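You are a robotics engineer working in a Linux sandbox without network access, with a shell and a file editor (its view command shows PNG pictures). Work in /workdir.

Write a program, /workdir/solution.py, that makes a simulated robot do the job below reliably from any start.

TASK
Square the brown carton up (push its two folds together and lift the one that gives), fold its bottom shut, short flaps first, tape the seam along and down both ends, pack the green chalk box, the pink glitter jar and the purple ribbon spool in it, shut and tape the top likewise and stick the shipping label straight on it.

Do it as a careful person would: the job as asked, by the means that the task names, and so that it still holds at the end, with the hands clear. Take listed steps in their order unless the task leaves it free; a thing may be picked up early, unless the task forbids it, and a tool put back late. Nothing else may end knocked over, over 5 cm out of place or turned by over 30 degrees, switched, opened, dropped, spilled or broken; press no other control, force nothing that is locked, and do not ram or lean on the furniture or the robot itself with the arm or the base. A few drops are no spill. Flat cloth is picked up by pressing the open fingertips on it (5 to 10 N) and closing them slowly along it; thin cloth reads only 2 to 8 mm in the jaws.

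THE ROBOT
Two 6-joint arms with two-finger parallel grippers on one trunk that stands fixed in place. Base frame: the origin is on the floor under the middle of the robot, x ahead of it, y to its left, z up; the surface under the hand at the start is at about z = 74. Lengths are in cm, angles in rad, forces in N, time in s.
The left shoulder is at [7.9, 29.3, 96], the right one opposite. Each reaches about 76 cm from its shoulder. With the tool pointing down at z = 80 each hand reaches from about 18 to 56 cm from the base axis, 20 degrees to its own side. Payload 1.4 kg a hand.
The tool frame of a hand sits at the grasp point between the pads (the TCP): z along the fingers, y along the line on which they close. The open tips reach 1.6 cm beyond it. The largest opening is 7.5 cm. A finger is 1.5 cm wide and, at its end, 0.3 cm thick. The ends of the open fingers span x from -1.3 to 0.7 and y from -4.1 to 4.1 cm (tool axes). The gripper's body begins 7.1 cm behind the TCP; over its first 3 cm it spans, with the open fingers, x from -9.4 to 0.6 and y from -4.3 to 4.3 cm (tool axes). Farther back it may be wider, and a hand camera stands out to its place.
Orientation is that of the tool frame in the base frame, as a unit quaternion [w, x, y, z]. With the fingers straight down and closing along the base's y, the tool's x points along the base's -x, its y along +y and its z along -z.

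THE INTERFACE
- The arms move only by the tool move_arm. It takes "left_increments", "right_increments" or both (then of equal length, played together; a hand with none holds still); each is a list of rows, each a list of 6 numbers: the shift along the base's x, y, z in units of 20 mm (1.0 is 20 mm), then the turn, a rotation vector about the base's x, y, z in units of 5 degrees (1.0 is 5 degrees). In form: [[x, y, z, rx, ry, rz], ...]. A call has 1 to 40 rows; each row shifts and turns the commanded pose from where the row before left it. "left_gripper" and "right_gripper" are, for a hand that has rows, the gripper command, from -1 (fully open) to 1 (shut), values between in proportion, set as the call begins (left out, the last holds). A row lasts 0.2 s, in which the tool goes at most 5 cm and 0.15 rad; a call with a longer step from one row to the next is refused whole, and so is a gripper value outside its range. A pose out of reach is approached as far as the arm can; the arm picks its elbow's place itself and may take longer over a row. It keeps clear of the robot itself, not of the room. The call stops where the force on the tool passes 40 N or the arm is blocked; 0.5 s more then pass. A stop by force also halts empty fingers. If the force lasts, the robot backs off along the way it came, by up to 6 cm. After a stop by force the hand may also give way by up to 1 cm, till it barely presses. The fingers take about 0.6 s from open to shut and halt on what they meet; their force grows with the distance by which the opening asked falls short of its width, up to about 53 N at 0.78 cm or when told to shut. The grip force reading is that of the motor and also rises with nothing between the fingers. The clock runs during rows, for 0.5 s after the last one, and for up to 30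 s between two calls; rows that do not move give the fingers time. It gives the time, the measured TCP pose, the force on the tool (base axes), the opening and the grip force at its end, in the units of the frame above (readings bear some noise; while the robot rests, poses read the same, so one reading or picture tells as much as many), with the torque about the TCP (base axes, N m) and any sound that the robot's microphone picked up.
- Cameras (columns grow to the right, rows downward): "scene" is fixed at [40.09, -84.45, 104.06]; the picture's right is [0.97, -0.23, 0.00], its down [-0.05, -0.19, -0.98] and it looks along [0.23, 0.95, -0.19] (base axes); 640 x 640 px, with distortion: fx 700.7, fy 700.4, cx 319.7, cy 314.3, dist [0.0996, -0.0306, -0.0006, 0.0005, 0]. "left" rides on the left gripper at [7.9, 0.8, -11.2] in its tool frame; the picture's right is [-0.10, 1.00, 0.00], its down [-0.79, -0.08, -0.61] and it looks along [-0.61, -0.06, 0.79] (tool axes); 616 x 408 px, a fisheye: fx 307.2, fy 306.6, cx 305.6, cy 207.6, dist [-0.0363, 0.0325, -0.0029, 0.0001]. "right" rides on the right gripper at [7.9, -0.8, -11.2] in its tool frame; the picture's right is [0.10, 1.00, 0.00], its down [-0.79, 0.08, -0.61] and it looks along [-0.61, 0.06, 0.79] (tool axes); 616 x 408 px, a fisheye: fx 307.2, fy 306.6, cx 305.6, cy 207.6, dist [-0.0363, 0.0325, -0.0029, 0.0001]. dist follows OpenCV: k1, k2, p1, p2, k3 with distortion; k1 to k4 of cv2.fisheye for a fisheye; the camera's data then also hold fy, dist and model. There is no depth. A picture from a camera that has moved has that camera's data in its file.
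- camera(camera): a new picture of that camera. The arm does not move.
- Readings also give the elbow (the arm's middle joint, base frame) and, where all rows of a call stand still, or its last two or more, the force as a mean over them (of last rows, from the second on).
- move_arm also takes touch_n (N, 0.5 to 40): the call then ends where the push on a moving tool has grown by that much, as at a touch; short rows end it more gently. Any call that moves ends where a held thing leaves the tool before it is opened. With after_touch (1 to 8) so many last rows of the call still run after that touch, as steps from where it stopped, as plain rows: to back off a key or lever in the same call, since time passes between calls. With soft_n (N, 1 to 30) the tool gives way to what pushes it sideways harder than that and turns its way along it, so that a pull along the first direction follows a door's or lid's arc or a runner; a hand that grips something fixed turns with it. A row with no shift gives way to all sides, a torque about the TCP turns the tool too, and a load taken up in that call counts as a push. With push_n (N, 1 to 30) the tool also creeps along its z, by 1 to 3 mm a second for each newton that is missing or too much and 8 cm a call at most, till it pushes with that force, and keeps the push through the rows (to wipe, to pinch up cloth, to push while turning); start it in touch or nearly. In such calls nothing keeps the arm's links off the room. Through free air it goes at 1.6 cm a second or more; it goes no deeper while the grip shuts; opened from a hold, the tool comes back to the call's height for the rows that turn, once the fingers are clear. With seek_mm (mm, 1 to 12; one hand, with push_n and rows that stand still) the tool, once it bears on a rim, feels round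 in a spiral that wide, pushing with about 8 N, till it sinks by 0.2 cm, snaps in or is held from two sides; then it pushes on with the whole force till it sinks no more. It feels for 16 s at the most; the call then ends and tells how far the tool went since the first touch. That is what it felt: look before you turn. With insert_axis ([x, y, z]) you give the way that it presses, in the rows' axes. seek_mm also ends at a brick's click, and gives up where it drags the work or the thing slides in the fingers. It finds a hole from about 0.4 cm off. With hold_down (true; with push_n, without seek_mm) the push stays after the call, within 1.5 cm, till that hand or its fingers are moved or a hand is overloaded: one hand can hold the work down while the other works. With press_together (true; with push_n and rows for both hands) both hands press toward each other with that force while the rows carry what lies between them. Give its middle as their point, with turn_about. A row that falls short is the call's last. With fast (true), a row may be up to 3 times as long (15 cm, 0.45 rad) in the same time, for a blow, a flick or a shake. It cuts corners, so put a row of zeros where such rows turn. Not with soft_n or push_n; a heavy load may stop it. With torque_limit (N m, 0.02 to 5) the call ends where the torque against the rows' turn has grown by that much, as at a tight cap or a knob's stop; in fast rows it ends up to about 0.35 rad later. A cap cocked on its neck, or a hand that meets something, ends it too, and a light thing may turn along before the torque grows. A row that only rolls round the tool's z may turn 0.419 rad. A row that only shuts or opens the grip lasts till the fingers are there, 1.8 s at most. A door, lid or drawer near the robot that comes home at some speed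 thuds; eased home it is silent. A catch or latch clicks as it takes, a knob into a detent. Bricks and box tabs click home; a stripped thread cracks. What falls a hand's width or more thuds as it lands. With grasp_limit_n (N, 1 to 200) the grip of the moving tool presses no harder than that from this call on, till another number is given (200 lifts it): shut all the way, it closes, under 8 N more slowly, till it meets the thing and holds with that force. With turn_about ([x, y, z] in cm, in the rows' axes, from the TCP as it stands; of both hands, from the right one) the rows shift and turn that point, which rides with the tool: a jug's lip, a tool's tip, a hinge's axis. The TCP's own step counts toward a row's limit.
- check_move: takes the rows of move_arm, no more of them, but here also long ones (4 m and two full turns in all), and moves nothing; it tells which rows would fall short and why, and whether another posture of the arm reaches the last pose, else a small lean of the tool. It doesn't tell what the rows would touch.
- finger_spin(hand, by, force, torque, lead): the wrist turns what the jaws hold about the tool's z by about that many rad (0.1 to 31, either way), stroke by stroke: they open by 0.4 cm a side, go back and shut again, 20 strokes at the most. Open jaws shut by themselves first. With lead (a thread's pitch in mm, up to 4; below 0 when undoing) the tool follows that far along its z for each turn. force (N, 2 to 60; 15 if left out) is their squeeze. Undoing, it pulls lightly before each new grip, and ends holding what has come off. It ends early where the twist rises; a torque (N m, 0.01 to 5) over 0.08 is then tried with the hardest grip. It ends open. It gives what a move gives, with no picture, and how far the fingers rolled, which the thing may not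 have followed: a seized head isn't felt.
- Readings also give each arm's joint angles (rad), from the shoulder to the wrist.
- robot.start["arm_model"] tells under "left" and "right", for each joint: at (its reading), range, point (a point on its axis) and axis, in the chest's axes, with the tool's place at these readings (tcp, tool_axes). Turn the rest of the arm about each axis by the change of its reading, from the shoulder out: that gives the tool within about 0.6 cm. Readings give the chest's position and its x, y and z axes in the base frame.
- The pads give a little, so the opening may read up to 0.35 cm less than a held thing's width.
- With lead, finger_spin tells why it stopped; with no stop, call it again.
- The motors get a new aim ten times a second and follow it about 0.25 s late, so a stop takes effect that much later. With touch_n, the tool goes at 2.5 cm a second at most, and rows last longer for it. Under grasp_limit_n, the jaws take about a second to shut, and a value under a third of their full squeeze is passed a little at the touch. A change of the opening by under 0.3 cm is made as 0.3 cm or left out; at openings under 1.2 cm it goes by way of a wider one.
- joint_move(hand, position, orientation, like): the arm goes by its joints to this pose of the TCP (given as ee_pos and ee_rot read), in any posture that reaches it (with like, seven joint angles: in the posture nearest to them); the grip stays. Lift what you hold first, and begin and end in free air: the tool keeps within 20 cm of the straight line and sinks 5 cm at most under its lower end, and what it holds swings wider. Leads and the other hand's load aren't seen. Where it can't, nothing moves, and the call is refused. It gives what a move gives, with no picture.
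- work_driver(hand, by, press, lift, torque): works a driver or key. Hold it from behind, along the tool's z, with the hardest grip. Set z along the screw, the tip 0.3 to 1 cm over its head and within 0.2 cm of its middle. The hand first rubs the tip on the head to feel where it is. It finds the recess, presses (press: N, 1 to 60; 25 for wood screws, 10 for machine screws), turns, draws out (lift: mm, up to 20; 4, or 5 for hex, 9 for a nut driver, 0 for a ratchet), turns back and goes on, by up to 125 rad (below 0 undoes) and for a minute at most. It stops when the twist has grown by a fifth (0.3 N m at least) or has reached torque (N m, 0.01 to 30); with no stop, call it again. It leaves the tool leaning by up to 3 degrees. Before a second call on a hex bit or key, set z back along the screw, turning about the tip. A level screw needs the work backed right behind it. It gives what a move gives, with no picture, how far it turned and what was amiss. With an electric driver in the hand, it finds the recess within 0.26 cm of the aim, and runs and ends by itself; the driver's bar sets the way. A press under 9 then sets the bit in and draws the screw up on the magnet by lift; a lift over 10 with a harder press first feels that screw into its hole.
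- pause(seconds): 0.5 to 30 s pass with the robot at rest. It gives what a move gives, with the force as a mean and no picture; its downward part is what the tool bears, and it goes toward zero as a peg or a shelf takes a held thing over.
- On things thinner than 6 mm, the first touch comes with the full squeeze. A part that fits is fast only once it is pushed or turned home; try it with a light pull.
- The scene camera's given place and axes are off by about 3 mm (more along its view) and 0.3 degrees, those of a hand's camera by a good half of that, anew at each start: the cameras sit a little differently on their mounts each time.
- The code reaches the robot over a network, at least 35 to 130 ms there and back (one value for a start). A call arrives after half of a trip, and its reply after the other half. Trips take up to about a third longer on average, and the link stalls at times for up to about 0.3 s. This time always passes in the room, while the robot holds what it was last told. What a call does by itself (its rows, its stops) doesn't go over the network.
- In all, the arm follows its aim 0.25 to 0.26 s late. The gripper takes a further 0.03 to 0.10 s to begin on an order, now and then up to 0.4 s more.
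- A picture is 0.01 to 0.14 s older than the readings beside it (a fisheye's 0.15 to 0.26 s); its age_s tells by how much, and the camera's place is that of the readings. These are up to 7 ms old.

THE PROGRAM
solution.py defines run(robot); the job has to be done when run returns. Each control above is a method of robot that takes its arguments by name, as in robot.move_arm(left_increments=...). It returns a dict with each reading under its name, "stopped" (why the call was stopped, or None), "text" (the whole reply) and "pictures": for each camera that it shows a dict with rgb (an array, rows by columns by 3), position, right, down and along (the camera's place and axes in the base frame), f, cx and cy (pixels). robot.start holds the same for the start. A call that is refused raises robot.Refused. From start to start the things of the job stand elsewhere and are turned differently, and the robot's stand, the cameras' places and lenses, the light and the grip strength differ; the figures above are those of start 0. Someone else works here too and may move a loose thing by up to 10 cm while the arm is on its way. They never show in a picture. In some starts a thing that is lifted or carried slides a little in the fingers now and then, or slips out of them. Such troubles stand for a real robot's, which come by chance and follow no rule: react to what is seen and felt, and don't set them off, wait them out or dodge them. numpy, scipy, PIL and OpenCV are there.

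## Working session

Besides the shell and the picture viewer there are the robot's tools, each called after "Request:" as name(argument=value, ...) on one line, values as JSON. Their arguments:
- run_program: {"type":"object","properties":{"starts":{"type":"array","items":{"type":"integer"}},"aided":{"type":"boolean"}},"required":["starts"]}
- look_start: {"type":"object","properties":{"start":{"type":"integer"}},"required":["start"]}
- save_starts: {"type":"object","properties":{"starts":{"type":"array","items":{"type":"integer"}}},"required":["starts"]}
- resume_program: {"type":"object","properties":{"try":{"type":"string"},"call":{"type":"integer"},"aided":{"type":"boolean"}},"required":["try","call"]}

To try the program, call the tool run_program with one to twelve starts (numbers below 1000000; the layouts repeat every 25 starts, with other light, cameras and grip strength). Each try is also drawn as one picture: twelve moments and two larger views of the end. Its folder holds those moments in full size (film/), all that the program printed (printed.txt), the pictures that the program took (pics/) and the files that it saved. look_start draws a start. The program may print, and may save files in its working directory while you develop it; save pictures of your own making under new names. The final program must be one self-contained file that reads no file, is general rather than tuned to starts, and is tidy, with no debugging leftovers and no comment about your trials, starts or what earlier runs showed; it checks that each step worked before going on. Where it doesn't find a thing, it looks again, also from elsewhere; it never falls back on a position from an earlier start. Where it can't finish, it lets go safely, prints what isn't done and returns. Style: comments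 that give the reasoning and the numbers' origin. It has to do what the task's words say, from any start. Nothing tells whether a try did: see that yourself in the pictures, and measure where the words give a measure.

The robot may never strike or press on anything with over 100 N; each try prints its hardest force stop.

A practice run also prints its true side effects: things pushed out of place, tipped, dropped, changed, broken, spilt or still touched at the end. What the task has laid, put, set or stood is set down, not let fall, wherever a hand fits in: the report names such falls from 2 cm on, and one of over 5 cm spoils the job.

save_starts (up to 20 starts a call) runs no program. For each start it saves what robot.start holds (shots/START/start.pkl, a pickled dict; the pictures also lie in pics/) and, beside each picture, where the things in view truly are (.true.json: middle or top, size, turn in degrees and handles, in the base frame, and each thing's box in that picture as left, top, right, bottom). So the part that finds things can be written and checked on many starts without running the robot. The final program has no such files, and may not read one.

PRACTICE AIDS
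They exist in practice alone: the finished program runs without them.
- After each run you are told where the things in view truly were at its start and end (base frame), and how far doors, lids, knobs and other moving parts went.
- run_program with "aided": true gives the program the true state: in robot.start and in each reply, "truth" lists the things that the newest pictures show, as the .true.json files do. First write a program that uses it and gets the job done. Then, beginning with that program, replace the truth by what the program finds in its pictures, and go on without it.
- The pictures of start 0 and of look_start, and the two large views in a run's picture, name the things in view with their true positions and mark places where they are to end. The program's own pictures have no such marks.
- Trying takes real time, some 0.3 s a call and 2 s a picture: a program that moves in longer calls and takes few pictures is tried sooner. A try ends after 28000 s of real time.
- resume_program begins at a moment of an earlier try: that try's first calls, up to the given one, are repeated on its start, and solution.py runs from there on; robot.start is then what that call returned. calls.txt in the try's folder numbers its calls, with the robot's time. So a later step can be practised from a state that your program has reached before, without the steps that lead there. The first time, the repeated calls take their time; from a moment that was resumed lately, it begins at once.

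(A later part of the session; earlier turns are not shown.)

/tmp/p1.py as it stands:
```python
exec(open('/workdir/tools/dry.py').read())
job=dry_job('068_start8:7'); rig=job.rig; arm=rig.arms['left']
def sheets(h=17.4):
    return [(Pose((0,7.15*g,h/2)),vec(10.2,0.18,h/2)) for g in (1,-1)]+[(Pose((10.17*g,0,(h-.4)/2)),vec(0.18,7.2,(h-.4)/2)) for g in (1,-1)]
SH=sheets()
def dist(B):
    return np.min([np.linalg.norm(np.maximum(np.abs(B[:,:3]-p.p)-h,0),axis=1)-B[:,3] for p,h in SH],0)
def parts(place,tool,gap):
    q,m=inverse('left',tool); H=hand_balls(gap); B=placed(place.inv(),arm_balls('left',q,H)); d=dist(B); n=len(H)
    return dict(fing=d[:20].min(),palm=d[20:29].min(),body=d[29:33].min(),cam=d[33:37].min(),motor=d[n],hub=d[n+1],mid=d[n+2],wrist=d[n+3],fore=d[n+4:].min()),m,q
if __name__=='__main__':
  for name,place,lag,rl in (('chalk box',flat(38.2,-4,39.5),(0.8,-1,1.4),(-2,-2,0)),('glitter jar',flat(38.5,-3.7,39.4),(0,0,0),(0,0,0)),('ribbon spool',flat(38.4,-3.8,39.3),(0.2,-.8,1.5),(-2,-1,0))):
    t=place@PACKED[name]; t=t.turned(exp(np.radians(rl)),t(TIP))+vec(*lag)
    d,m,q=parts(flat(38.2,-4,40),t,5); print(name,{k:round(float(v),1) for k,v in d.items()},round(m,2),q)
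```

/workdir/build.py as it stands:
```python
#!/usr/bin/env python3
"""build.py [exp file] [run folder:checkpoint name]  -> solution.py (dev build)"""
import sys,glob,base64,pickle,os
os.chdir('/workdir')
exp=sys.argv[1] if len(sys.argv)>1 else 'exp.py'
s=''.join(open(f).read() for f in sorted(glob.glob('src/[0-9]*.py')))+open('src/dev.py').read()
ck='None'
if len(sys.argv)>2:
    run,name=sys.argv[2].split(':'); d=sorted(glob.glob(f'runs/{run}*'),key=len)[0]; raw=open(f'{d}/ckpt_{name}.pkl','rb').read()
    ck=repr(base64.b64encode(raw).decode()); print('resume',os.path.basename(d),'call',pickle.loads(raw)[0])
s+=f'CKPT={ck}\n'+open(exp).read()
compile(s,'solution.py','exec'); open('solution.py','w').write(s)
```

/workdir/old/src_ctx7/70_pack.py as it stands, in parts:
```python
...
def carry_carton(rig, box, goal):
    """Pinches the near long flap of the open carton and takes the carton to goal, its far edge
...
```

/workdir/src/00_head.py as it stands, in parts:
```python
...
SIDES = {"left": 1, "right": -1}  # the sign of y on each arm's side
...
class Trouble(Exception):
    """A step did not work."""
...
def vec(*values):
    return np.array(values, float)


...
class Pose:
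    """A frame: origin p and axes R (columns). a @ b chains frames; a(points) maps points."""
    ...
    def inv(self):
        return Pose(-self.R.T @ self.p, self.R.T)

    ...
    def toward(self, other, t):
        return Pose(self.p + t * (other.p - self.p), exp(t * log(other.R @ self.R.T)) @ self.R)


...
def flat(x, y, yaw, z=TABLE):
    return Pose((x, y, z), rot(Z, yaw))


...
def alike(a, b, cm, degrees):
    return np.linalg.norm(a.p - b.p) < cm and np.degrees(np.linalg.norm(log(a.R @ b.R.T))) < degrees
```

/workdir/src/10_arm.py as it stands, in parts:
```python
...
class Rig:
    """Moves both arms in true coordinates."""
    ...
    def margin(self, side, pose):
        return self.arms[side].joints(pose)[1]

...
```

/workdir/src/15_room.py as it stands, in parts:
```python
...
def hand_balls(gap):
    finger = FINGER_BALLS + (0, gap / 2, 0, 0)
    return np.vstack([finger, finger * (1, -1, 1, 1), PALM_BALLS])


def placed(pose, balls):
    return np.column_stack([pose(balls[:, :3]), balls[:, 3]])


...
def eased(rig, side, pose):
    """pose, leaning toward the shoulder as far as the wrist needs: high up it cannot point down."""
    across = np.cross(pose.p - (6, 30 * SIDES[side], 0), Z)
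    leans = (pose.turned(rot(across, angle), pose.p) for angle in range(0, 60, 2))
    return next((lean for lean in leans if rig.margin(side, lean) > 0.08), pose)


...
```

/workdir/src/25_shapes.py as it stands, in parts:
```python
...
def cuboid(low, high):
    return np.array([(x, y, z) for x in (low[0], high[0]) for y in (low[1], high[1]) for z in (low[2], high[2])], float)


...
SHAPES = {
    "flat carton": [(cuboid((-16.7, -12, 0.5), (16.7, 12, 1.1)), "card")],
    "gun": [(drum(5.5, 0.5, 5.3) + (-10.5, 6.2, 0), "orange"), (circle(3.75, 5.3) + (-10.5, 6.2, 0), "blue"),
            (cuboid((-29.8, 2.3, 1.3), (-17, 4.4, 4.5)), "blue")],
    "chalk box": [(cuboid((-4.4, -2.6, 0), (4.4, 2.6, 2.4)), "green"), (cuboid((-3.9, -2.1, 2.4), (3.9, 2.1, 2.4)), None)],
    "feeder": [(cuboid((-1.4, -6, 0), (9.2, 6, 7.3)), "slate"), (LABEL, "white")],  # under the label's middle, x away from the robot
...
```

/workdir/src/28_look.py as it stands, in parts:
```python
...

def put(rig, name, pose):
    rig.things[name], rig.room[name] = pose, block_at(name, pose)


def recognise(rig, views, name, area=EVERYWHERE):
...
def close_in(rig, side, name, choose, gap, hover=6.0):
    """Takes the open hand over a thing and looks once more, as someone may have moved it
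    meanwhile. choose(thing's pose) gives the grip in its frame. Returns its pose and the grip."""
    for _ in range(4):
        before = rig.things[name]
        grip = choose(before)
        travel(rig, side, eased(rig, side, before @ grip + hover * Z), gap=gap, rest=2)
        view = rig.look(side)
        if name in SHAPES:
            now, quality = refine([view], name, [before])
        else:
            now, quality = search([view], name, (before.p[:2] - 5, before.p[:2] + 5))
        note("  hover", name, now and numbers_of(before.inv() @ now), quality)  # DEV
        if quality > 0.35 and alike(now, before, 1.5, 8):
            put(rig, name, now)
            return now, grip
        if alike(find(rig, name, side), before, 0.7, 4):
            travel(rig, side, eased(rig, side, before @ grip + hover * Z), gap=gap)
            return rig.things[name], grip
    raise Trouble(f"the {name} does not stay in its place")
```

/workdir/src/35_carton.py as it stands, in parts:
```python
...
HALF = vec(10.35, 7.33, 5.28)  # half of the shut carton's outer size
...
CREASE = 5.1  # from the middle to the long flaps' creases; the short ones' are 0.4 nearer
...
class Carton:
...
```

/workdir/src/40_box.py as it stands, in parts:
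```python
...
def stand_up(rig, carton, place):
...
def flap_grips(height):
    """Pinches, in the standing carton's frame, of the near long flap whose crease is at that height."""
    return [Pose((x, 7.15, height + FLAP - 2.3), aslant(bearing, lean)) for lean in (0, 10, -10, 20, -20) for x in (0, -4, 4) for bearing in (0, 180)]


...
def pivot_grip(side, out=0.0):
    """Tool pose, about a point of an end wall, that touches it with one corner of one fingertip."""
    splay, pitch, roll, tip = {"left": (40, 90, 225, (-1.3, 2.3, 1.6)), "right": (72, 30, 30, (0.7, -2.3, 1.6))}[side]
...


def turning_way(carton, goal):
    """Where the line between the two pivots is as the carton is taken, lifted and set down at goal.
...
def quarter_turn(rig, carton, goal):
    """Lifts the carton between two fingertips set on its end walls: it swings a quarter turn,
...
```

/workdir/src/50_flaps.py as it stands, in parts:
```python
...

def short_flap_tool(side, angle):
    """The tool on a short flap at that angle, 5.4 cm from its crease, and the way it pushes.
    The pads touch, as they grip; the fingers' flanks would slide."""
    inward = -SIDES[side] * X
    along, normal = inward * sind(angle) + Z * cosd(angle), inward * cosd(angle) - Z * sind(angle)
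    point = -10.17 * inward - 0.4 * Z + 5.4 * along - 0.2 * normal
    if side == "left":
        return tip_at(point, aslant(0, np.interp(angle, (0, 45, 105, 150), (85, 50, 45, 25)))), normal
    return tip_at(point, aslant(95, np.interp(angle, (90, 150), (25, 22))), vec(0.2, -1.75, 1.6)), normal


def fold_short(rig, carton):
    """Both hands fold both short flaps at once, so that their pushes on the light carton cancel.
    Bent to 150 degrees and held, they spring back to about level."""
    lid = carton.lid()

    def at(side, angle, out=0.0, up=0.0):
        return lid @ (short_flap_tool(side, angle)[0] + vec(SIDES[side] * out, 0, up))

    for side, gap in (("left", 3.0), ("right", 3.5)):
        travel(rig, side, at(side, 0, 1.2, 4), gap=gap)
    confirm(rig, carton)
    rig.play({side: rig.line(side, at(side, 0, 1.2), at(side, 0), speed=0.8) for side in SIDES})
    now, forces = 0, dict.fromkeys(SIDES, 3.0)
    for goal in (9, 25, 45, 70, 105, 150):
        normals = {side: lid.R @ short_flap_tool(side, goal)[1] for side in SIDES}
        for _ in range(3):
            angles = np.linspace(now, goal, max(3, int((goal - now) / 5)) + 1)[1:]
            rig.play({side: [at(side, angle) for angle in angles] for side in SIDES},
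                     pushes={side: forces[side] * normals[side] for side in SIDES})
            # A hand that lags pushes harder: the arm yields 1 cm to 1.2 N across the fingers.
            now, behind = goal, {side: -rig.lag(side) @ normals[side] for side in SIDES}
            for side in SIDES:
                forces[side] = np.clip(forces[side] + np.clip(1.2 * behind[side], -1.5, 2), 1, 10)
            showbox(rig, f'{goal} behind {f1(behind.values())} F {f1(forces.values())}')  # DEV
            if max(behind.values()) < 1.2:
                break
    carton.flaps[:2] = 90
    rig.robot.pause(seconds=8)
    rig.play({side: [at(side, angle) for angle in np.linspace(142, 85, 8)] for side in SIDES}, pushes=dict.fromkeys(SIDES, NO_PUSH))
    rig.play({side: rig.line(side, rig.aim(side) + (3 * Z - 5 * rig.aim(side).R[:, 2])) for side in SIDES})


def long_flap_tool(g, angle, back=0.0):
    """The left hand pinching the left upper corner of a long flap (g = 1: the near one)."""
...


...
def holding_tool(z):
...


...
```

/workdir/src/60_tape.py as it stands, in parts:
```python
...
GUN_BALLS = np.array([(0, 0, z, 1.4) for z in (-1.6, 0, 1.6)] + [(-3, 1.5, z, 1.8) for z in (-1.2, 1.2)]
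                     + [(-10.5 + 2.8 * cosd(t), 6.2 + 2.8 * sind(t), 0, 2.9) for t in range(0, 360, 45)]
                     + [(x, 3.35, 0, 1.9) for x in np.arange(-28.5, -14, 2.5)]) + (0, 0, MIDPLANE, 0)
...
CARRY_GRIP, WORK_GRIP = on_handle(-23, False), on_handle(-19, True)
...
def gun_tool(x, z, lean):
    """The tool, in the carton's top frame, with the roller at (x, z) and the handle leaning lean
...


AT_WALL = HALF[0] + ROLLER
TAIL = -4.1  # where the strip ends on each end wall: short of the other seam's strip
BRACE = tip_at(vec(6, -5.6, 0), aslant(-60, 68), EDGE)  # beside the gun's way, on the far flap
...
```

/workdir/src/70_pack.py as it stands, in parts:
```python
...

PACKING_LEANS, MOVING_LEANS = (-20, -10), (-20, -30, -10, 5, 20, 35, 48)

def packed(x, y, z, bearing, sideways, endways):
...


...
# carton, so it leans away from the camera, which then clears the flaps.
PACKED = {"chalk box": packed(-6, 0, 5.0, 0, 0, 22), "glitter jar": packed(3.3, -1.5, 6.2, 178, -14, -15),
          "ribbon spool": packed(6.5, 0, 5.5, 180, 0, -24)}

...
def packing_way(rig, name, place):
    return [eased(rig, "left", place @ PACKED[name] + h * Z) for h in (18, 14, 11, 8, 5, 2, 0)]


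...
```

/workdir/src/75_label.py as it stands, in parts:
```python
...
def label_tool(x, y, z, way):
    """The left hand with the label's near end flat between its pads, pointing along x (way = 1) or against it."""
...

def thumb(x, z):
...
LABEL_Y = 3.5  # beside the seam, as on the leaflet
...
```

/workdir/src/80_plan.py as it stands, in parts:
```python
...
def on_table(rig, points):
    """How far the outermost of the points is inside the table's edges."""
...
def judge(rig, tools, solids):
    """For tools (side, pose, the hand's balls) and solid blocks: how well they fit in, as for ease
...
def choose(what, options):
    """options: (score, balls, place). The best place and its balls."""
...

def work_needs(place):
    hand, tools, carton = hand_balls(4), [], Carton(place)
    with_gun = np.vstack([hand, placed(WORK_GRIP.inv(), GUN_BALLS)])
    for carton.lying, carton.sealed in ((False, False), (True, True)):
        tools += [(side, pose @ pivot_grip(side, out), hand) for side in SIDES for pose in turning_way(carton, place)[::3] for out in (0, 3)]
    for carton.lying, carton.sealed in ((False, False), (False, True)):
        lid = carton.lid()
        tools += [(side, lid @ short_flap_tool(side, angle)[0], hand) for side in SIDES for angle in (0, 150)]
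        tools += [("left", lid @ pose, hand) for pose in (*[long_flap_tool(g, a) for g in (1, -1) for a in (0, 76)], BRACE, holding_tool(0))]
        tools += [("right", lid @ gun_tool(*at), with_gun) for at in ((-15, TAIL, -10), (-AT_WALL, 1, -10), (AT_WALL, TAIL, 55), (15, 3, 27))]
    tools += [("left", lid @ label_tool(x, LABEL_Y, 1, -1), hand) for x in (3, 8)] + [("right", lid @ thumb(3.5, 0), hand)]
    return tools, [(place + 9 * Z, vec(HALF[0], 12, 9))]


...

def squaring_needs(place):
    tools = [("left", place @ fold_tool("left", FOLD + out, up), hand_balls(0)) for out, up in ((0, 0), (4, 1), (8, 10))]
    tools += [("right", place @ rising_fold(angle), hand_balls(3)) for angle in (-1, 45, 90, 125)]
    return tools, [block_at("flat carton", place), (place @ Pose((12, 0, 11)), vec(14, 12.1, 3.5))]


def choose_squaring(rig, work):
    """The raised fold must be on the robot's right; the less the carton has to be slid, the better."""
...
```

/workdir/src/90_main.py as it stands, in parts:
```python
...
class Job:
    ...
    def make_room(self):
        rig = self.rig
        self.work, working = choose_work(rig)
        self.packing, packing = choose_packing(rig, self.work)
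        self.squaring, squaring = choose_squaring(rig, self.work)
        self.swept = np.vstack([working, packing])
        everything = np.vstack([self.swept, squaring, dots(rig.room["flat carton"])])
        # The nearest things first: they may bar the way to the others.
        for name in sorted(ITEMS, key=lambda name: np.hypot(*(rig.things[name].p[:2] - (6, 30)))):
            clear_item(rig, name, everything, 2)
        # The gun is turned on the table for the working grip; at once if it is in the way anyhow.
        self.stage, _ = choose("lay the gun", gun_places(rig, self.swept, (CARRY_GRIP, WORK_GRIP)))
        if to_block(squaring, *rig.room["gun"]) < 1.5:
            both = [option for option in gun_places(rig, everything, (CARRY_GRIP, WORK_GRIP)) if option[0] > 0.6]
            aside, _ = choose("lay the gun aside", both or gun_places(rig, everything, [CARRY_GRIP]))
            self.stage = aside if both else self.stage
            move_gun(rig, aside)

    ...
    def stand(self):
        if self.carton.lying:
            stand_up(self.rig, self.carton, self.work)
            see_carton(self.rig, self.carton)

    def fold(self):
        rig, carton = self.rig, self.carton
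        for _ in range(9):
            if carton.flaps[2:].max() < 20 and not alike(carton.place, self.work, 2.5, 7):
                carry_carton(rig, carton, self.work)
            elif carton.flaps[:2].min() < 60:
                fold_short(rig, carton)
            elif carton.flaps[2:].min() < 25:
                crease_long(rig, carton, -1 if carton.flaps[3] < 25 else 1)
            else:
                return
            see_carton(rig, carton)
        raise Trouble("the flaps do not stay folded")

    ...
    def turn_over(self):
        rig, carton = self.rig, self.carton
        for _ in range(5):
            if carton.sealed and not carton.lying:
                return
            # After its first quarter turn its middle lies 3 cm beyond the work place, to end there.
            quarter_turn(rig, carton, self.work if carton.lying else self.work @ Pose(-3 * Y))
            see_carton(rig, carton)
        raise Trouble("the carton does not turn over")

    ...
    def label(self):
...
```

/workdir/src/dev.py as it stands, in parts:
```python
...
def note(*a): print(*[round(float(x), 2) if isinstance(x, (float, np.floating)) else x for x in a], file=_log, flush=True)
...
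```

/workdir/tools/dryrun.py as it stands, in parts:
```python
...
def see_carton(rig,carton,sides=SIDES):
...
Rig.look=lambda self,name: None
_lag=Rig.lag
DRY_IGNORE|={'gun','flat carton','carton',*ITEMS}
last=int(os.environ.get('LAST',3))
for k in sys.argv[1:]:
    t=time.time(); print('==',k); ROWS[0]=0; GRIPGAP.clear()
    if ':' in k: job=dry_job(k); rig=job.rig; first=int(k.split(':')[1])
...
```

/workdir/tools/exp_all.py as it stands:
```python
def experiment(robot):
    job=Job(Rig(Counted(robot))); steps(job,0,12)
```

```bash
cd /workdir; cat /tmp/t10.py | cut -c1-200; cat /tmp/p2.py | cut -c1-200; cat src/38_square.py
```

```text
exec(open('/workdir/tools/dry.py').read())
job=dry_job('068_start8:5'); rig=job.rig; rig.sounds=''
for a in rig.arms.values(): a.error=np.zeros(15); a.way=np.zeros(6); a.trim=np.zeros(6)
B6=tip_at(vec(6,-5.6,0),aslant(-60,68),EDGE)
def groups(place):
    c=Carton(place); G={}
    for c.lying,c.sealed in ((False,False),(True,True)):
        for s in SIDES: G.setdefault('piv'+s[0],[]).extend((s,p@pivot_grip(s,o)) for p in turning_way(c,place)[::3] for o in (0,3))
    for c.lying,c.sealed in ((False,False),(False,True)):
        lid=c.lid(); u='U' if c.sealed else 'D'
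        for s in SIDES: G['sh'+s[0]+u]=[(s,lid@short_flap_tool(s,a)[0]) for a in (0,150)]
        for g in (1,-1): G['lg'+'nf'[g<0]+u]=[('left',lid@long_flap_tool(g,a)) for a in (0,76)]
        G['br'+u]=[('left',lid@B6)]; G['hold'+u]=[('left',lid@holding_tool(0))]
        G['gun'+u]=[('right',lid@gun_tool(*at)) for at in ((-15,TAIL,-10),(-AT_WALL,1,-10),(AT_WALL,TAIL,55),(15,3,27))]
    G['lab']=[('left',lid@label_tool(x,LABEL_Y,1,-1)) for x in (3,8)]; G['thumb']=[('right',lid@thumb(3.5,0))]
    return G
if __name__=='__main__':
  for h in (133,140):
    for y in (-9,-13,-17,-21):
        for x in (43,46,49,52):
            out=''
            for n,T in groups(flat(x,y,h)).items():
                m,s,p=min(((rig.margin(s,p),s,p) for s,p in T),key=lambda o:o[0]); q=inverse(s,p)[0]; j=np.argmin(np.minimum(q-LOW,HIGH-q)); j='R' if min((q-LOW).min(),(HIGH-q).min())>m+0.03 else j+1
                t=min(from_trunk(arm_balls(s,inverse(s,p)[0],hand_balls(4))[:-4]) for s,p in T)
                if m<0.1: out+=f' {n}:{100*m:.0f}j{j}'
                if t<1.5: out+=f' {n}:T{t:.1f}'
            print(h,x,y,out)
exec(open('/tmp/p1.py').read().split("if __name__")[0])
def score(place,x,y,z,b,s,e,gap=6.0):
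    d,m,q=parts(place,place@packed(x,y,z,b,s,e),gap); d['motor']+=0.3
    return min(min(d.values()),m*5)
def lowest(place,x,y,b0):
    sg=1 if b0==0 else -1; best=None
    for z in (3.0,3.5,4,4.5,5,5.5,6,7):
        r=max((minimize(lambda v:-score(place,x,y,z,b0+v[0],np.clip(v[1],-15,15),v[2])+0.003*np.abs(v[:2]).sum(),v0,method='Nelder-Mead',options=dict(maxfev=120,initial_simplex=v0+np.vstack([np.zeros(
        if -r.fun>0.7: return f'{z}({r.x[0]:.0f},{np.clip(r.x[1],-15,15):.0f},{r.x[2]:.0f})'
    return '-'
for place in (flat(39,-4,42),):
  for b0,sg in ((0,-1),(180,1)):
    print(numbers_of(place),b0)
    for y in (2.5,1.2,0,-1.2,-2.5):
        print(y,'  '.join(f'x{sg*x}:'+lowest(place,sg*x,y,b0) for x in (1.5,3,4.5,6,7.5)))


# ---------------------------------------------------------------- squaring

def measure_flat(rig):
    """The flat carton's place, to a millimetre or two, from its outline in both hands' pictures."""
    carton = rig.things["flat carton"]
    views = [view for side in SIDES for view in islice(outlooks(rig, side, carton.p, (32, 40, 48), through=["flat carton"]), 1)]
    if not recognise(rig, views + [rig.look("scene")], "flat carton"):
        find(rig, "flat carton", "right")
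    carton = rig.things["flat carton"]
    matches = [(view, match) for view in views if (match := match_flat(view, carton))]
    if matches:
        def misses(numbers):
            return np.concatenate([((view.project(flat(*numbers)(points)) - pixels) * normals).sum(1) for view, (points, pixels, normals) in matches])

        put(rig, "flat carton", flat(*least_squares(misses, numbers_of(carton)).x))
    showflat(rig, len(matches))  # DEV
    return rig.things["flat carton"]


def confirm_flat(rig):
    carton = rig.things["flat carton"]
    if not alike(refine([rig.look("scene")], "flat carton", [carton])[0], carton, 2.5, 8):
        raise Trouble("the flat carton has been moved")


def sliding_way(now, goal):
    """The flat carton is first shifted, then turned on the spot."""
    shifted = Pose(goal.p, now.R)
    return [a.toward(b, t) for a, b in ((now, shifted), (shifted, goal)) for t in (0.25, 0.5, 0.75, 1)]


def drag_flat(rig, goal):
    """Presses fingertips on the flat carton, where they grip better than the table does, and slides
    it toward goal. One hand shifts it; it takes two, far apart, to turn it, by 40 degrees at a time."""
    now = rig.things["flat carton"]
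    if np.linalg.norm(goal.p - now.p) > 4:
        goal, spots = Pose(goal.p, now.R), [{"right": vec(x, y, 0.6)} for x, y in ((0, 0), (7, 0), (-7, 0), (0, 6), (0, -6))]
    else:
        goal = Pose(goal.p, rot(Z, np.clip(heading(now.R.T @ goal.R[:, 0]), -40, 40)) @ now.R)
        spots = [{side: vec(g * x, g * y, 0.6) for side, g in SIDES.items()}
                 for x, y in product((-14, -8, 8, 14), (-9, 0, 9)) if (now.R @ (x, y, 0))[1] > 7]
    way = [now.toward(goal, t) for t in np.linspace(0, 1, 5)]

    def best_grip(side, spot):
        grips = [(min(1.2, ease(rig, side, [pose @ grip for pose in way[::2]], 0, ("flat carton", "table"))) - abs(lean) / 100, grip)
                 for lean in (0, 15, 30, 45) for grip in (tip_at(spot, aslant(bearing, lean)) for bearing in range(0, 360, 30))]
        return max(grips, key=lambda option: option[0])

    def merit(grips):
        lever = np.linalg.norm(grips["right"][1](TIP)[:2])
        return min(score for score, _ in grips.values()) + lever * (0.06 if len(grips) > 1 else -0.02)

    for side in SIDES:
        park(rig, side)
    grips = max(({side: best_grip(side, spot) for side, spot in option.items()} for option in spots), key=merit)
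    grips = {side: grip for side, (_, grip) in grips.items()}

    def move(poses, up=0.0, speed=1.0, **options):
        paths = {side: rig.line(side, *[pose @ grip + up * Z for pose in poses], speed=speed, spin=0.06) for side, grip in grips.items()}
        count = max(map(len, paths.values()))
        rig.play({side: [path[k * len(path) // count] for k in range(count)] for side, path in paths.items()}, **options)

    for side, grip in grips.items():
        travel(rig, side, eased(rig, side, now @ grip + 4 * Z), gap=0)
    confirm_flat(rig)
    move([now], speed=0.7)
    move([now] * 3, pushes=dict.fromkeys(grips, -4.5 * Z))
    put(rig, "flat carton", goal)
    move(way[1:], rest=2)
    move([goal] * 2, pushes=dict.fromkeys(grips, NO_PUSH))
    move([goal], 4)


FOLD = 17.35  # from the flat carton's middle to the middle of a fingertip that touches a fold


def fold_tool(side, x, z):
    """Fingertips at a fold, in the flat carton's frame: the hand slants away from the carton, one
    finger above the other, so that the raised fold lodges between their tips."""
    g = SIDES[side]
    return tip_at(vec(x, 0, z), rot(Z, 10 * g) @ axes(vec(-g, 0, -1), x=Y))


def rising_fold(angle, x=-FOLD, z=0.0):
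    """The right hand where the raised fold is when the short walls (14 cm) stand at that angle."""
    return fold_tool("right", x + 14 * (1 - cosd(angle)), z + 14 * sind(angle))


def square_up(rig):
    """The left hand backs the low fold; the right pushes the other toward it and lifts it. Returns
    the carton as it should then lie."""
    flat_carton = rig.things["flat carton"]
    u = flat_carton.R[:, 0]

    def both(x, z, **options):
        rig.play({side: rig.line(side, flat_carton @ fold_tool(side, x[side], z[side]), speed=0.4) for side in SIDES}, **options)

    def tips():
        return {side: flat_carton.inv()(rig.where(side)(TIP)) for side in SIDES}

    def arc(first, last, force, sink, backed=True):
        angles = np.linspace(first, last, int(abs(last - first) / 4) + 2)[1:]
        path = [flat_carton @ rising_fold(a, x["right"] + (a > 90), floor["right"] - sink) for a in angles]
        rig.play({"right": path, "left": [rig.aim("left")]}, pushes={"right": force, "left": backed * (-(force @ u) * u - Z)})
        st(rig, f"arc {last}"); angles_(rig)  # DEV

    x = {side: g * (FOLD + 0.9) for side, g in SIDES.items()}
    for side, gap in (("left", 0), ("right", 0.7)):
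        travel(rig, side, flat_carton @ fold_tool(side, x[side], 5), gap=gap)
    both(x, dict.fromkeys(SIDES, 2.0))
    rig.settle(*SIDES)
    confirm_flat(rig)
    # The table gives the tips' true height; the right one then slides the carton against the left.
    both(x, dict.fromkeys(SIDES, -0.8))
    floor = {side: tip[2] for side, tip in tips().items()}
    st(rig, "table"); note(tips())  # DEV
    x["left"] = tips()["left"][0]
    x["right"] = x["left"] - 2 * FOLD + 0.6
    both(x, {"left": floor["left"] - 0.5, "right": floor["right"] - 0.3})
    st(rig, "touch"); note(tips())  # DEV
    x = {side: tip[0] for side, tip in tips().items()}
    # The folds give from about 12 N on, and need 10 N till the walls stand at 40 degrees.
    both(x, {side: floor[side] - 0.5 for side in SIDES}, pushes={side: -16 * (g * u + 0.1 * Z) for side, g in SIDES.items()}, rest=4)
    st(rig, "push"); note(tips())  # DEV
    for first, last, force in ((0, 10, 16), (10, 22, 15), (22, 40, 10), (40, 60, 4), (60, 90, 2)):
        arc(first, last, force * unit(u * (20 + 14 * cosd(last)) - Z * 14 * sind(last)), 0.5 + min(1, last / 60))
        if np.linalg.norm(rig.lag("right")) > 4.5:
            raise Trouble("the carton did not open")
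    # Creases spring back by two fifths, so the walls are bent on to 135 degrees and held there.
    # For that the right fingers straddle the fold and press down, and the left hand makes way.
    rig.go("right", flat_carton @ rising_fold(90, x["right"] + 1, floor["right"] + 0.3), gap=3.5, speed=0.5, rest=1)
    arc(90, 91, u - 8 * Z, 0.9)
    arc(91, 102, u - 10 * Z, 0.9)
    rig.go("left", rig.aim("left") + (4 * u + Z), push=NO_PUSH)
    rig.go("left", rig.aim("left") + (4 * u + 9 * Z))
    arc(102, 124, -7 * Z, 0.9, backed=False)
    rig.robot.pause(seconds=15)
    arc(124, 85, NO_PUSH, 0.9, backed=False)
    rig.shift("right", 4 * Z - 4 * u)
    del rig.room["flat carton"]
    return Carton(flat_carton @ Pose((x["left"] - 10.6, 0, 0)))
```

```bash
cd /workdir; ls runs/068_start8 | tr '\n' ' '; echo; grep -l -i "left the\|slip\|leaves" runs/*/log.txt runs/*/calls.txt 2>/dev/null | head -20; grep -h "STOP" runs/0[5-7]*/log.txt | sed 's/STOP [0-9]*//' | sed 's/[0-9.]\+/N/g' | sort | uniq -c | sort -rn | head -12; cat /tmp/p1.py | cut -c1-260 | head -24
```

```text
calls.txt ckpt_1.pkl ckpt_2.pkl ckpt_3.pkl ckpt_4.pkl ckpt_5.pkl ckpt_6.pkl ckpt_7.pkl ckpt_8.pkl film film.png log.txt pics printed.txt see_139.pkl see_154.pkl see_173.pkl see_188.pkl see_203.pkl see_258.pkl see_273.pkl see_288.pkl see_301.pkl see_322.pkl see_343.pkl see_373.pkl see_386.pkl see_399.pkl solution.py survey.pkl tape0.pkl 
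      7    stopped in row N (left hand): the arm was blocked (hand on something outside); the commanded pose is now the measured one
      2    stopped in row N (left hand): the force on the tool passed its limit at N N (the readings are from after the stop); the commanded pose is n
      2    row N (row N: the arm would meet the other arm; short by N cm and N rad)
      1    row N (row N: the arm would meet the robot's body; short by N cm and N rad)
exec(open('/workdir/tools/dry.py').read())
job=dry_job('068_start8:7'); rig=job.rig; arm=rig.arms['left']
def sheets(h=17.4):
    return [(Pose((0,7.15*g,h/2)),vec(10.2,0.18,h/2)) for g in (1,-1)]+[(Pose((10.17*g,0,(h-.4)/2)),vec(0.18,7.2,(h-.4)/2)) for g in (1,-1)]
SH=sheets()
def dist(B):
    return np.min([np.linalg.norm(np.maximum(np.abs(B[:,:3]-p.p)-h,0),axis=1)-B[:,3] for p,h in SH],0)
def parts(place,tool,gap):
    q,m=inverse('left',tool); H=hand_balls(gap); B=placed(place.inv(),arm_balls('left',q,H)); d=dist(B); n=len(H)
    return dict(fing=d[:20].min(),palm=d[20:29].min(),body=d[29:33].min(),cam=d[33:37].min(),motor=d[n],hub=d[n+1],mid=d[n+2],wrist=d[n+3],fore=d[n+4:].min()),m,q
if __name__=='__main__':
  for name,place,lag,rl in (('chalk box',flat(38.2,-4,39.5),(0.8,-1,1.4),(-2,-2,0)),('glitter jar',flat(38.5,-3.7,39.4),(0,0,0),(0,0,0)),('ribbon spool',flat(38.4,-3.8,39.3),(0.2,-.8,1.5),(-2,-1,0))):
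    t=place@PACKED[name]; t=t.turned(exp(np.radians(rl)),t(TIP))+vec(*lag)
    d,m,q=parts(flat(38.2,-4,40),t,5); print(name,{k:round(float(v),1) for k,v in d.items()},round(m,2),q)
```

```bash
cd /workdir; python3 - <<'EOF'
import re
def sub(f,a,b,n=1):
    s=open(f).read(); assert s.count(a)>=1,(f,a); open(f,'w').write(s.replace(a,b) if n==0 else s.replace(a,b,n))
f='src/80_plan.py'
s=open(f).read()
i=s.index('def work_needs'); j=s.index('def squaring_needs')
s=s[:i]+'''def work_needs(place, sealed):
    """What shutting the bottom and turning the carton over takes, or, once that is sealed, the top and the label."""
    hand, carton = hand_balls(4), Carton(place)
    carton.lying, carton.sealed = False, sealed
    lid, with_gun = carton.lid(), np.vstack([hand, placed(WORK_GRIP.inv(), GUN_BALLS)])
    left = [*(long_flap_tool(g, angle) for g in (1, -1) for angle in (0, 76)), BRACE, holding_tool(0), holding_tool(7)]
    tools = [("left", lid @ pose, hand) for pose in left]
    tools += [(side, lid @ short_flap_tool(side, angle)[0], hand) for side in SIDES for angle in (0, OVERBEND)]
    tools += [("right", lid @ gun_tool(*at), with_gun) for at in ((-15, TAIL, -10), (-AT_WALL, 1, -10), (AT_WALL, TAIL, 55), (15, 3, 27))]
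    if sealed:
        tools += [("left", lid @ label_tool(x, LABEL_Y, 1, -1), hand) for x in (3, 8)] + [("right", lid @ thumb(3.5, 0), hand)]
    else:
        for carton.lying in (False, True):
            tools += [(side, pose @ pivot_grip(side, out), hand) for side in SIDES for pose in turning_way(carton, place)[::3] for out in (0, 3)]
    return tools, [(place + 9 * Z, vec(HALF[0], HALF[1] if sealed else 12, 9))]


def choose_work(rig, sealed):
    """The seam points at the left arm, at about 137 degrees: only then do gun and left hand pass each other."""
    options, best = [], vec(50, -14.5) if sealed else vec(46.5, -13)
    for dx, dy, yaw in product(np.arange(-4, 4.1, 1), np.arange(-6, 6.1, 1.5), (134, 137, 140)):
        place = flat(*best + (dx, dy), yaw)
        score, swept = judge(rig, *work_needs(place, sealed))
        overhang = max(0, 0.5 - on_table(rig, place(cuboid(-HALF, HALF))))
        options.append((score - 0.3 * overhang - 0.03 * np.hypot(dx, dy) - 0.02 * abs(yaw - 137), swept, place))
    return choose("fold and tape", options)


def choose_packing(rig, works):
    options, hand = [], hand_balls(6)
    for x, y, yaw in product(range(36, 52, 2), range(-12, 5, 2), range(30, 80, 10)):
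        place = flat(x, y, yaw)
        tools = [("left", place @ pose + h * Z, hand) for pose in PACKED.values() for h in (0, 11)]
        if min(rig.margin(*tool[:2]) for tool in tools) > 0:
            way = [work.toward(place, t) for work in works for t in (0.33, 0.67, 1)]
            tools += [("right", max((pose @ grip for grip in flap_grips(HALF[2] + CREASE)[::5]), key=lambda tool: rig.margin("right", tool)), hand)
                      for pose in way[:4]]
            score, swept = judge(rig, tools, [(pose + 8.7 * Z, vec(*HALF[:2], 8.7)) for pose in way[:5]])
            overhang = max(0, 2.5 - on_table(rig, place(cuboid(-HALF, HALF) / 2)))
            options.append((score - 0.3 * overhang - 0.01 * np.hypot(x - 42, y + 4) - 0.003 * abs(yaw - 50), swept, place))
    return choose("pack", options)


'''+s[j:]
open(f,'w').write(s)

f='src/90_main.py'
sub(f,'''        self.work, working = choose_work(rig)
        self.packing, packing = choose_packing(rig, self.work)
        self.squaring, squaring = choose_squaring(rig, self.work)
        self.swept = np.vstack([working, packing])
''','''        self.works, working = zip(*(choose_work(rig, sealed) for sealed in (False, True)))
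        self.packing, packing = choose_packing(rig, self.works)
        self.squaring, squaring = choose_squaring(rig, self.works[0])
        self.swept = np.vstack([*working, packing])
''')
sub(f,'stand_up(self.rig, self.carton, self.work)','stand_up(self.rig, self.carton, self.works[0])')
sub(f,'''        rig, carton = self.rig, self.carton
        for _ in range(9):
            if carton.flaps[2:].max() < 20 and not alike(carton.place, self.work, 2.5, 7):
                carry_carton(rig, carton, self.work)
            elif carton''','''        rig, carton = self.rig, self.carton
        if carton.flaps[2:].max() < 20:
            self.bring(self.works[carton.sealed], 1.8, 4)
        for _ in range(7):
            if carton''')
sub(f,'''    def fold(self):''','''    def bring(self, place, cm, degrees):
        """Carries the open carton to place; each try may leave it a little more off."""
        for slack in (1, 1, 1.3, 1.6, 2):
            if alike(self.carton.place, place, slack * cm, slack * degrees):
                return
            carry_carton(self.rig, self.carton, place)
            see_carton(self.rig, self.carton)
        raise Trouble("the carton does not come to stand where it should")

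    def fold(self):''')
sub(f,'quarter_turn(rig, carton, self.work if carton.lying else self.work @ Pose(-3 * Y))','quarter_turn(rig, carton, self.works[0] @ Pose(-3 * Y * (not carton.lying)))')
sub(f,'''                for _ in range(3):
                    if not alike(carton.place, self.packing, 2.5, 8):
                        carry_carton(rig, carton, self.packing)
                        see_carton(rig, carton)
''','''                self.bring(self.packing, 2.5, 8)
''')

f='src/70_pack.py'
sub(f,'PACKING_LEANS, MOVING_LEANS = (-20, -10),','PACKING_LEANS, MOVING_LEANS = (-10, -20),')
sub(f,'''PACKED = {"chalk box": packed(-6, 0, 5.0, 0, 0, 22), "glitter jar": packed(3.3, -1.5, 6.2, 178, -14, -15),
          "ribbon spool": packed(6.5, 0, 5.5, 180, 0, -24)}''','''# They stand in a row with the tall jar in the middle, where the short flaps do not reach down.
PACKED = {"chalk box": packed(-7.2, 0, 5.3, 0, -4, 11), "glitter jar": packed(2.0, -1.0, 5.7, 180, -7, -11),
          "ribbon spool": packed(7.2, 0.8, 5.7, 185, 4, -6)}''')
sub(f,'''    return [eased(rig, "left", place @ PACKED[name] + h * Z) for h in (18, 14, 11, 8, 5, 2, 0)]''',
'''    """Straight down, but a centimetre farther from the end wall till the thing is inside."""
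    inward = -np.sign(PACKED[name].p[0]) * (name != "glitter jar") * X
    return [eased(rig, "left", place @ (PACKED[name] + (h * Z + (h > 3) * inward))) for h in (18, 14, 11, 8, 5, 2.5, 0)]''')

f='src/50_flaps.py'
sub(f,'def short_flap_tool','OVERBEND = 138  # a crease that is held there for some seconds springs back to about level\n\n\ndef short_flap_tool')
sub(f,''' so that their pushes on the light carton cancel.
    Bent to 150 degrees and held, they spring back to about level."""''',''' so that their pushes on the light carton cancel."""''')
sub(f,'(9, 25, 45, 70, 105, 150)','(9, 25, 45, 70, 105, OVERBEND)')
sub(f,'''        for _ in range(3):
            angles = np.linspace(now''','''        for _ in range(3 if goal < OVERBEND else 2):
            angles = np.linspace(now''')
sub(f,'np.linspace(142, 85, 8)','np.linspace(OVERBEND - 8, 85, 7)')

f='src/28_look.py'
sub(f,'''        note("  hover", name''','''        if now and name in ROUND:
            now = Pose(now.p, before.R)
        note("  hover", name''')
sub(f,'''        put(rig, name, pose)
    return quality''','''        if name in ROUND and name in rig.things:
            pose = Pose(pose.p, rig.things[name].R)
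        put(rig, name, pose)
    return quality''')
EOF
cat src/25_shapes.py
```

```text
# ---------------------------------------------------------------- the things on the table
# Each has its origin on the table; the sizes (cm) are measured in calibrated pictures.

def cuboid(low, high):
    return np.array([(x, y, z) for x in (low[0], high[0]) for y in (low[1], high[1]) for z in (low[2], high[2])], float)


def drum(radius, low, high):
    return np.vstack([circle(radius, low), circle(radius, high)])


ITEMS = {"chalk box": vec(8.8, 5.2, 2.4), "glitter jar": vec(4.6, 4.6, 3.6), "ribbon spool": vec(5.2, 5.2, 2.8)}
LABEL = cuboid((-5, -3.1, 7.5), (5, 3.1, 7.5))
SHAPES = {
    "flat carton": [(cuboid((-16.7, -12, 0.5), (16.7, 12, 1.1)), "card")],
    "gun": [(drum(5.5, 0.5, 5.3) + (-10.5, 6.2, 0), "orange"), (circle(3.75, 5.3) + (-10.5, 6.2, 0), "blue"),
            (cuboid((-29.8, 2.3, 1.3), (-17, 4.4, 4.5)), "blue")],
    "chalk box": [(cuboid((-4.4, -2.6, 0), (4.4, 2.6, 2.4)), "green"), (cuboid((-3.9, -2.1, 2.4), (3.9, 2.1, 2.4)), None)],
    "feeder": [(cuboid((-1.4, -6, 0), (9.2, 6, 7.3)), "slate"), (LABEL, "white")],  # under the label's middle, x away from the robot
    "leaflet": [(np.array([(x, y, z) for x, z in ((0, 0), (13.4, 26.5)) for y in (-21, 21)]), "white")],
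}
# To search for each: a colour of it, that colour's middle in its frame and width, and headings to try.
CLUES = {"flat carton": ("card", (0, 0, 1), 24, (0, 45, 90, 135)), "gun": ("orange", (-10.5, 6.2, 4.5), 10, range(0, 360, 30)),
         "chalk box": ("green", (0, 0, 1.8), 7, (0, 45, 90, 135)), "feeder": ("slate", (4, 0, 5), 12, (-40, 0, 40)),
         "leaflet": ("white", (3, 0, 6), 24, (0,))}
# The block that each takes up, in its own frame.
BLOCKS = {"flat carton": (Pose((0, 0, 0.65)), vec(17, 12.1, 0.65)), "gun": (Pose((-14.2, 5.1, 2.9)), vec(15.7, 6.6, 2.9)),
          "feeder": (Pose((2.1, 0, 3.8)), vec(7.2, 6, 3.8)), "leaflet": (Pose((7.6, 0, 12.8), rot(Y, 26.8)), vec(1, 21, 15)),
          **{name: (Pose(size[2] / 2 * Z), size / 2) for name, size in ITEMS.items()}}
TABLE_HALF = vec(35, 60)
EVERYWHERE = vec(20, -90), vec(95, 45)


def posed(pose, parts):
    return [(pose(points), colour) for points, colour in parts]


def refine(views, name, guesses):
    """The pose, near the guesses, in which a thing's shape fits the views best, and how well."""
    points = np.vstack([points for points, _ in SHAPES[name]])
    middle = (points.min(0) + points.max(0)) / 2
    centres = np.array([guess(middle) for guess in guesses])
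    radius = 1.1 * np.linalg.norm(points - middle, axis=1).max() + 2 + np.ptp(centres, axis=0).max() / 2
    patches = patches_of(views, centres.mean(0), radius)
    if not patches:
        return guesses[0], 0.0

    def pose(x, y, yaw):
        return flat(x, y, yaw) @ Pose(-middle * (1, 1, 0))

    numbers, quality = fit(patches, lambda *numbers: posed(pose(*numbers), SHAPES[name]),
                           [numbers_of(guess @ Pose(middle)) for guess in guesses],
                           vec(radius / 8, radius / 8, 10))
    return pose(*numbers), quality


def search_round(views, name, area, taken):
    """The jar is nearly as grey as the table, so both round things are found by the rim of their
    top. The spool's has a purple ring (log B/G over 0.1), the jar's no colour at all."""
    radius = ITEMS[name][0] / 2
    for place, share in rims(views, radius, TABLE + ITEMS[name][2], area):
        top = place + np.vstack([circle(part * radius, 0) for part in (0.2, 0.5, 0.72, 0.8, 0.88)])
        hues = [[view.sample(view.chroma[..., k], top) for k in (0, 1)] for view in views if view.sample(1.0 - view.hidden, top).mean() > 0.6]
        if hues and all(to_block(vec(*place, 1)[None], *block) > 0 for block in taken):
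            purple, colourful = np.median([(np.percentile(hue[1], 85), np.percentile(np.abs(hue), 85)) for hue in hues], 0)
            if purple > 0.06 if name == "ribbon spool" else purple < 0.05 and colourful < 0.12:
                return flat(*place[:2], 0), share
    return None, 0.0


def search(views, name, area=EVERYWHERE, taken=()):
    """Looks for a thing all over an area, but not in the blocks that are taken by others.
    Returns its pose and how well it fits there."""
    if name not in SHAPES:
        return search_round(views, name, area, taken)
    colour, middle, size, headings = CLUES[name]
    found = [refine(views, name, [flat(*place[:2], yaw) @ Pose(vec(-1, -1, 0) * middle) for yaw in headings])
             for place in blots(views, colour, TABLE + middle[2], size, area)]
    return max(found, key=lambda found: found[1], default=(None, 0.0))


def search_table(views):
    """The frame in the middle of the table top: where a rectangle of its size covers most grey."""
    grid, found = table_grid(vec(0, -130), vec(130, 90), 1.0), []
    for yaw in range(-6, 7):
        turned = grid @ rot(Z, yaw).T
        cover = uniform_filter(colour_map(views, "table", turned), (2 * TABLE_HALF).astype(int) - 1, mode="constant")
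        found.append((cover.max(), *turned[np.unravel_index(cover.argmax(), cover.shape)][:2], yaw))
    return flat(*max(found)[1:])
```

```bash
cd /workdir; cat > tools/sub.py <<'EOF'
def sub(f,a,b,n=1):
    f='/workdir/src/'+f if not f.startswith('/') else f
    s=open(f).read(); assert s.count(a)>=1,(f,a); open(f,'w').write(s.replace(a,b) if n==0 else s.replace(a,b,n))
def between(f,a,b,new):
    f='/workdir/src/'+f if not f.startswith('/') else f
    s=open(f).read(); i=s.index(a); j=s.index(b,i+1) if b else len(s); open(f,'w').write(s[:i]+new+s[j:])
EOF
python3 - <<'EOF'
exec(open('/workdir/tools/sub.py').read())
f='28_look.py'
sub(f,'''        if now and name in ROUND:
            now = Pose(now.p, before.R)
''','')
sub(f,'''        if name in ROUND and name in rig.things:
            pose = Pose(pose.p, rig.things[name].R)
''','')
sub(f,'''def put(rig, name, pose):
''','''def put(rig, name, pose):
    if name not in SHAPES:
        pose = Pose(pose.p)  # round things have no heading
''')
sub('/workdir/tools/dryrun.py','_lag=Rig.lag','''_lag=Rig.lag
_send0=Rig.send
def _s(self,*a,**k):
    _send0(self,*a,**k); self.sounds+='rip'
Rig.send=_s''')
EOF
LAST=12 timeout 560 python3 tools/dryrun.py 067_start8:1 2>&1 | cut -c1-170 | head -70
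```

```text
== 067_start8:1
-- make room 0
  place to fold and tape [ 46.5 -13.  137. ] 1.2
  place to fold and tape [ 49.  -17.5 140. ] 0.68
  place to pack [36.  0. 60.] 0.63
  stand 38 90 left [135, 1]
  place to square the carton [ 42.  -25.   89.4] 0.96
  moves glitter jar left [37.4 15.   0. ] [36. 32. 40.] 3
  dry#12 take_item:59  r m=0.83 feeder=0.3
  dry#13 take_item:61  r m=0.78 feeder=0.3
  dry#14 take_item:62  r m=0.78 feeder=0.3
  moves ribbon spool right [65.8  0.7  0. ] [36. 24.  0.] 3
  place to lay the gun [ 65.  -59.9  24. ] 1.11
  place to lay the gun aside [ 52.2 -75.1   0. ] 0.88
-- square the carton 240
-- stand it up 428
  stand 38 90 left [135, 1]
-- fold its bottom 528
  dry#77 fold_short:36  l m=0.84 arm=-0.5 r m=0.71 arm=0.3
  dry#78 fold_short:47  r m=0.66 arm=-0.4
-- tape its bottom 788
  dry#133 roll:89  r m=0.59 arm=-0.0
  dry#134 roll:89  r m=0.60 arm=0.4 l m=0.41 arm=0.2
  dry#135 roll:89  l m=0.41 arm=0.4
-- turn it over 1246
-- pack it 1448
-- fold its top 1923
  dry#254 fold_short:36  l m=0.86 arm=-0.4 r m=0.86 arm=0.3
  dry#255 fold_short:47  r m=0.81 arm=-0.4
-- tape its top 2361
  dry#310 roll:89  r m=0.26 arm=-0.2
  dry#311 roll:89  r m=0.26 arm=0.0 l m=0.47 arm=-0.1
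  dry#312 roll:89  r m=0.27 arm=0.3 l m=0.47 arm=0.2
  dry#313 roll:89  l m=0.47 arm=0.4
  dry#323 roll:89  r m=0.20 right turret=-0.4
-- stick the label on 2818
  dry#337 take_label:23  l m=0.49 feeder=-1.2
  dry#338 take_label:24  l m=0.55 feeder=-1.2
  dry#339 take_label:26  l m=0.50 feeder=-0.8
  dry#340 stick_label:48  l m=0.58 feeder=-0.2
-- put the gun back 3074
time 47 rows 3169
```

```bash
cd /workdir; cp tools/exp_all.py exp.py; ./build.py; cat tools/last.sh
```

```text
#!/bin/bash
# prints the log of the newest run(s)
for d in $(ls -d /workdir/runs/* | sort | tail -${1:-1}); do echo $d; cat $d/log.txt; done
```

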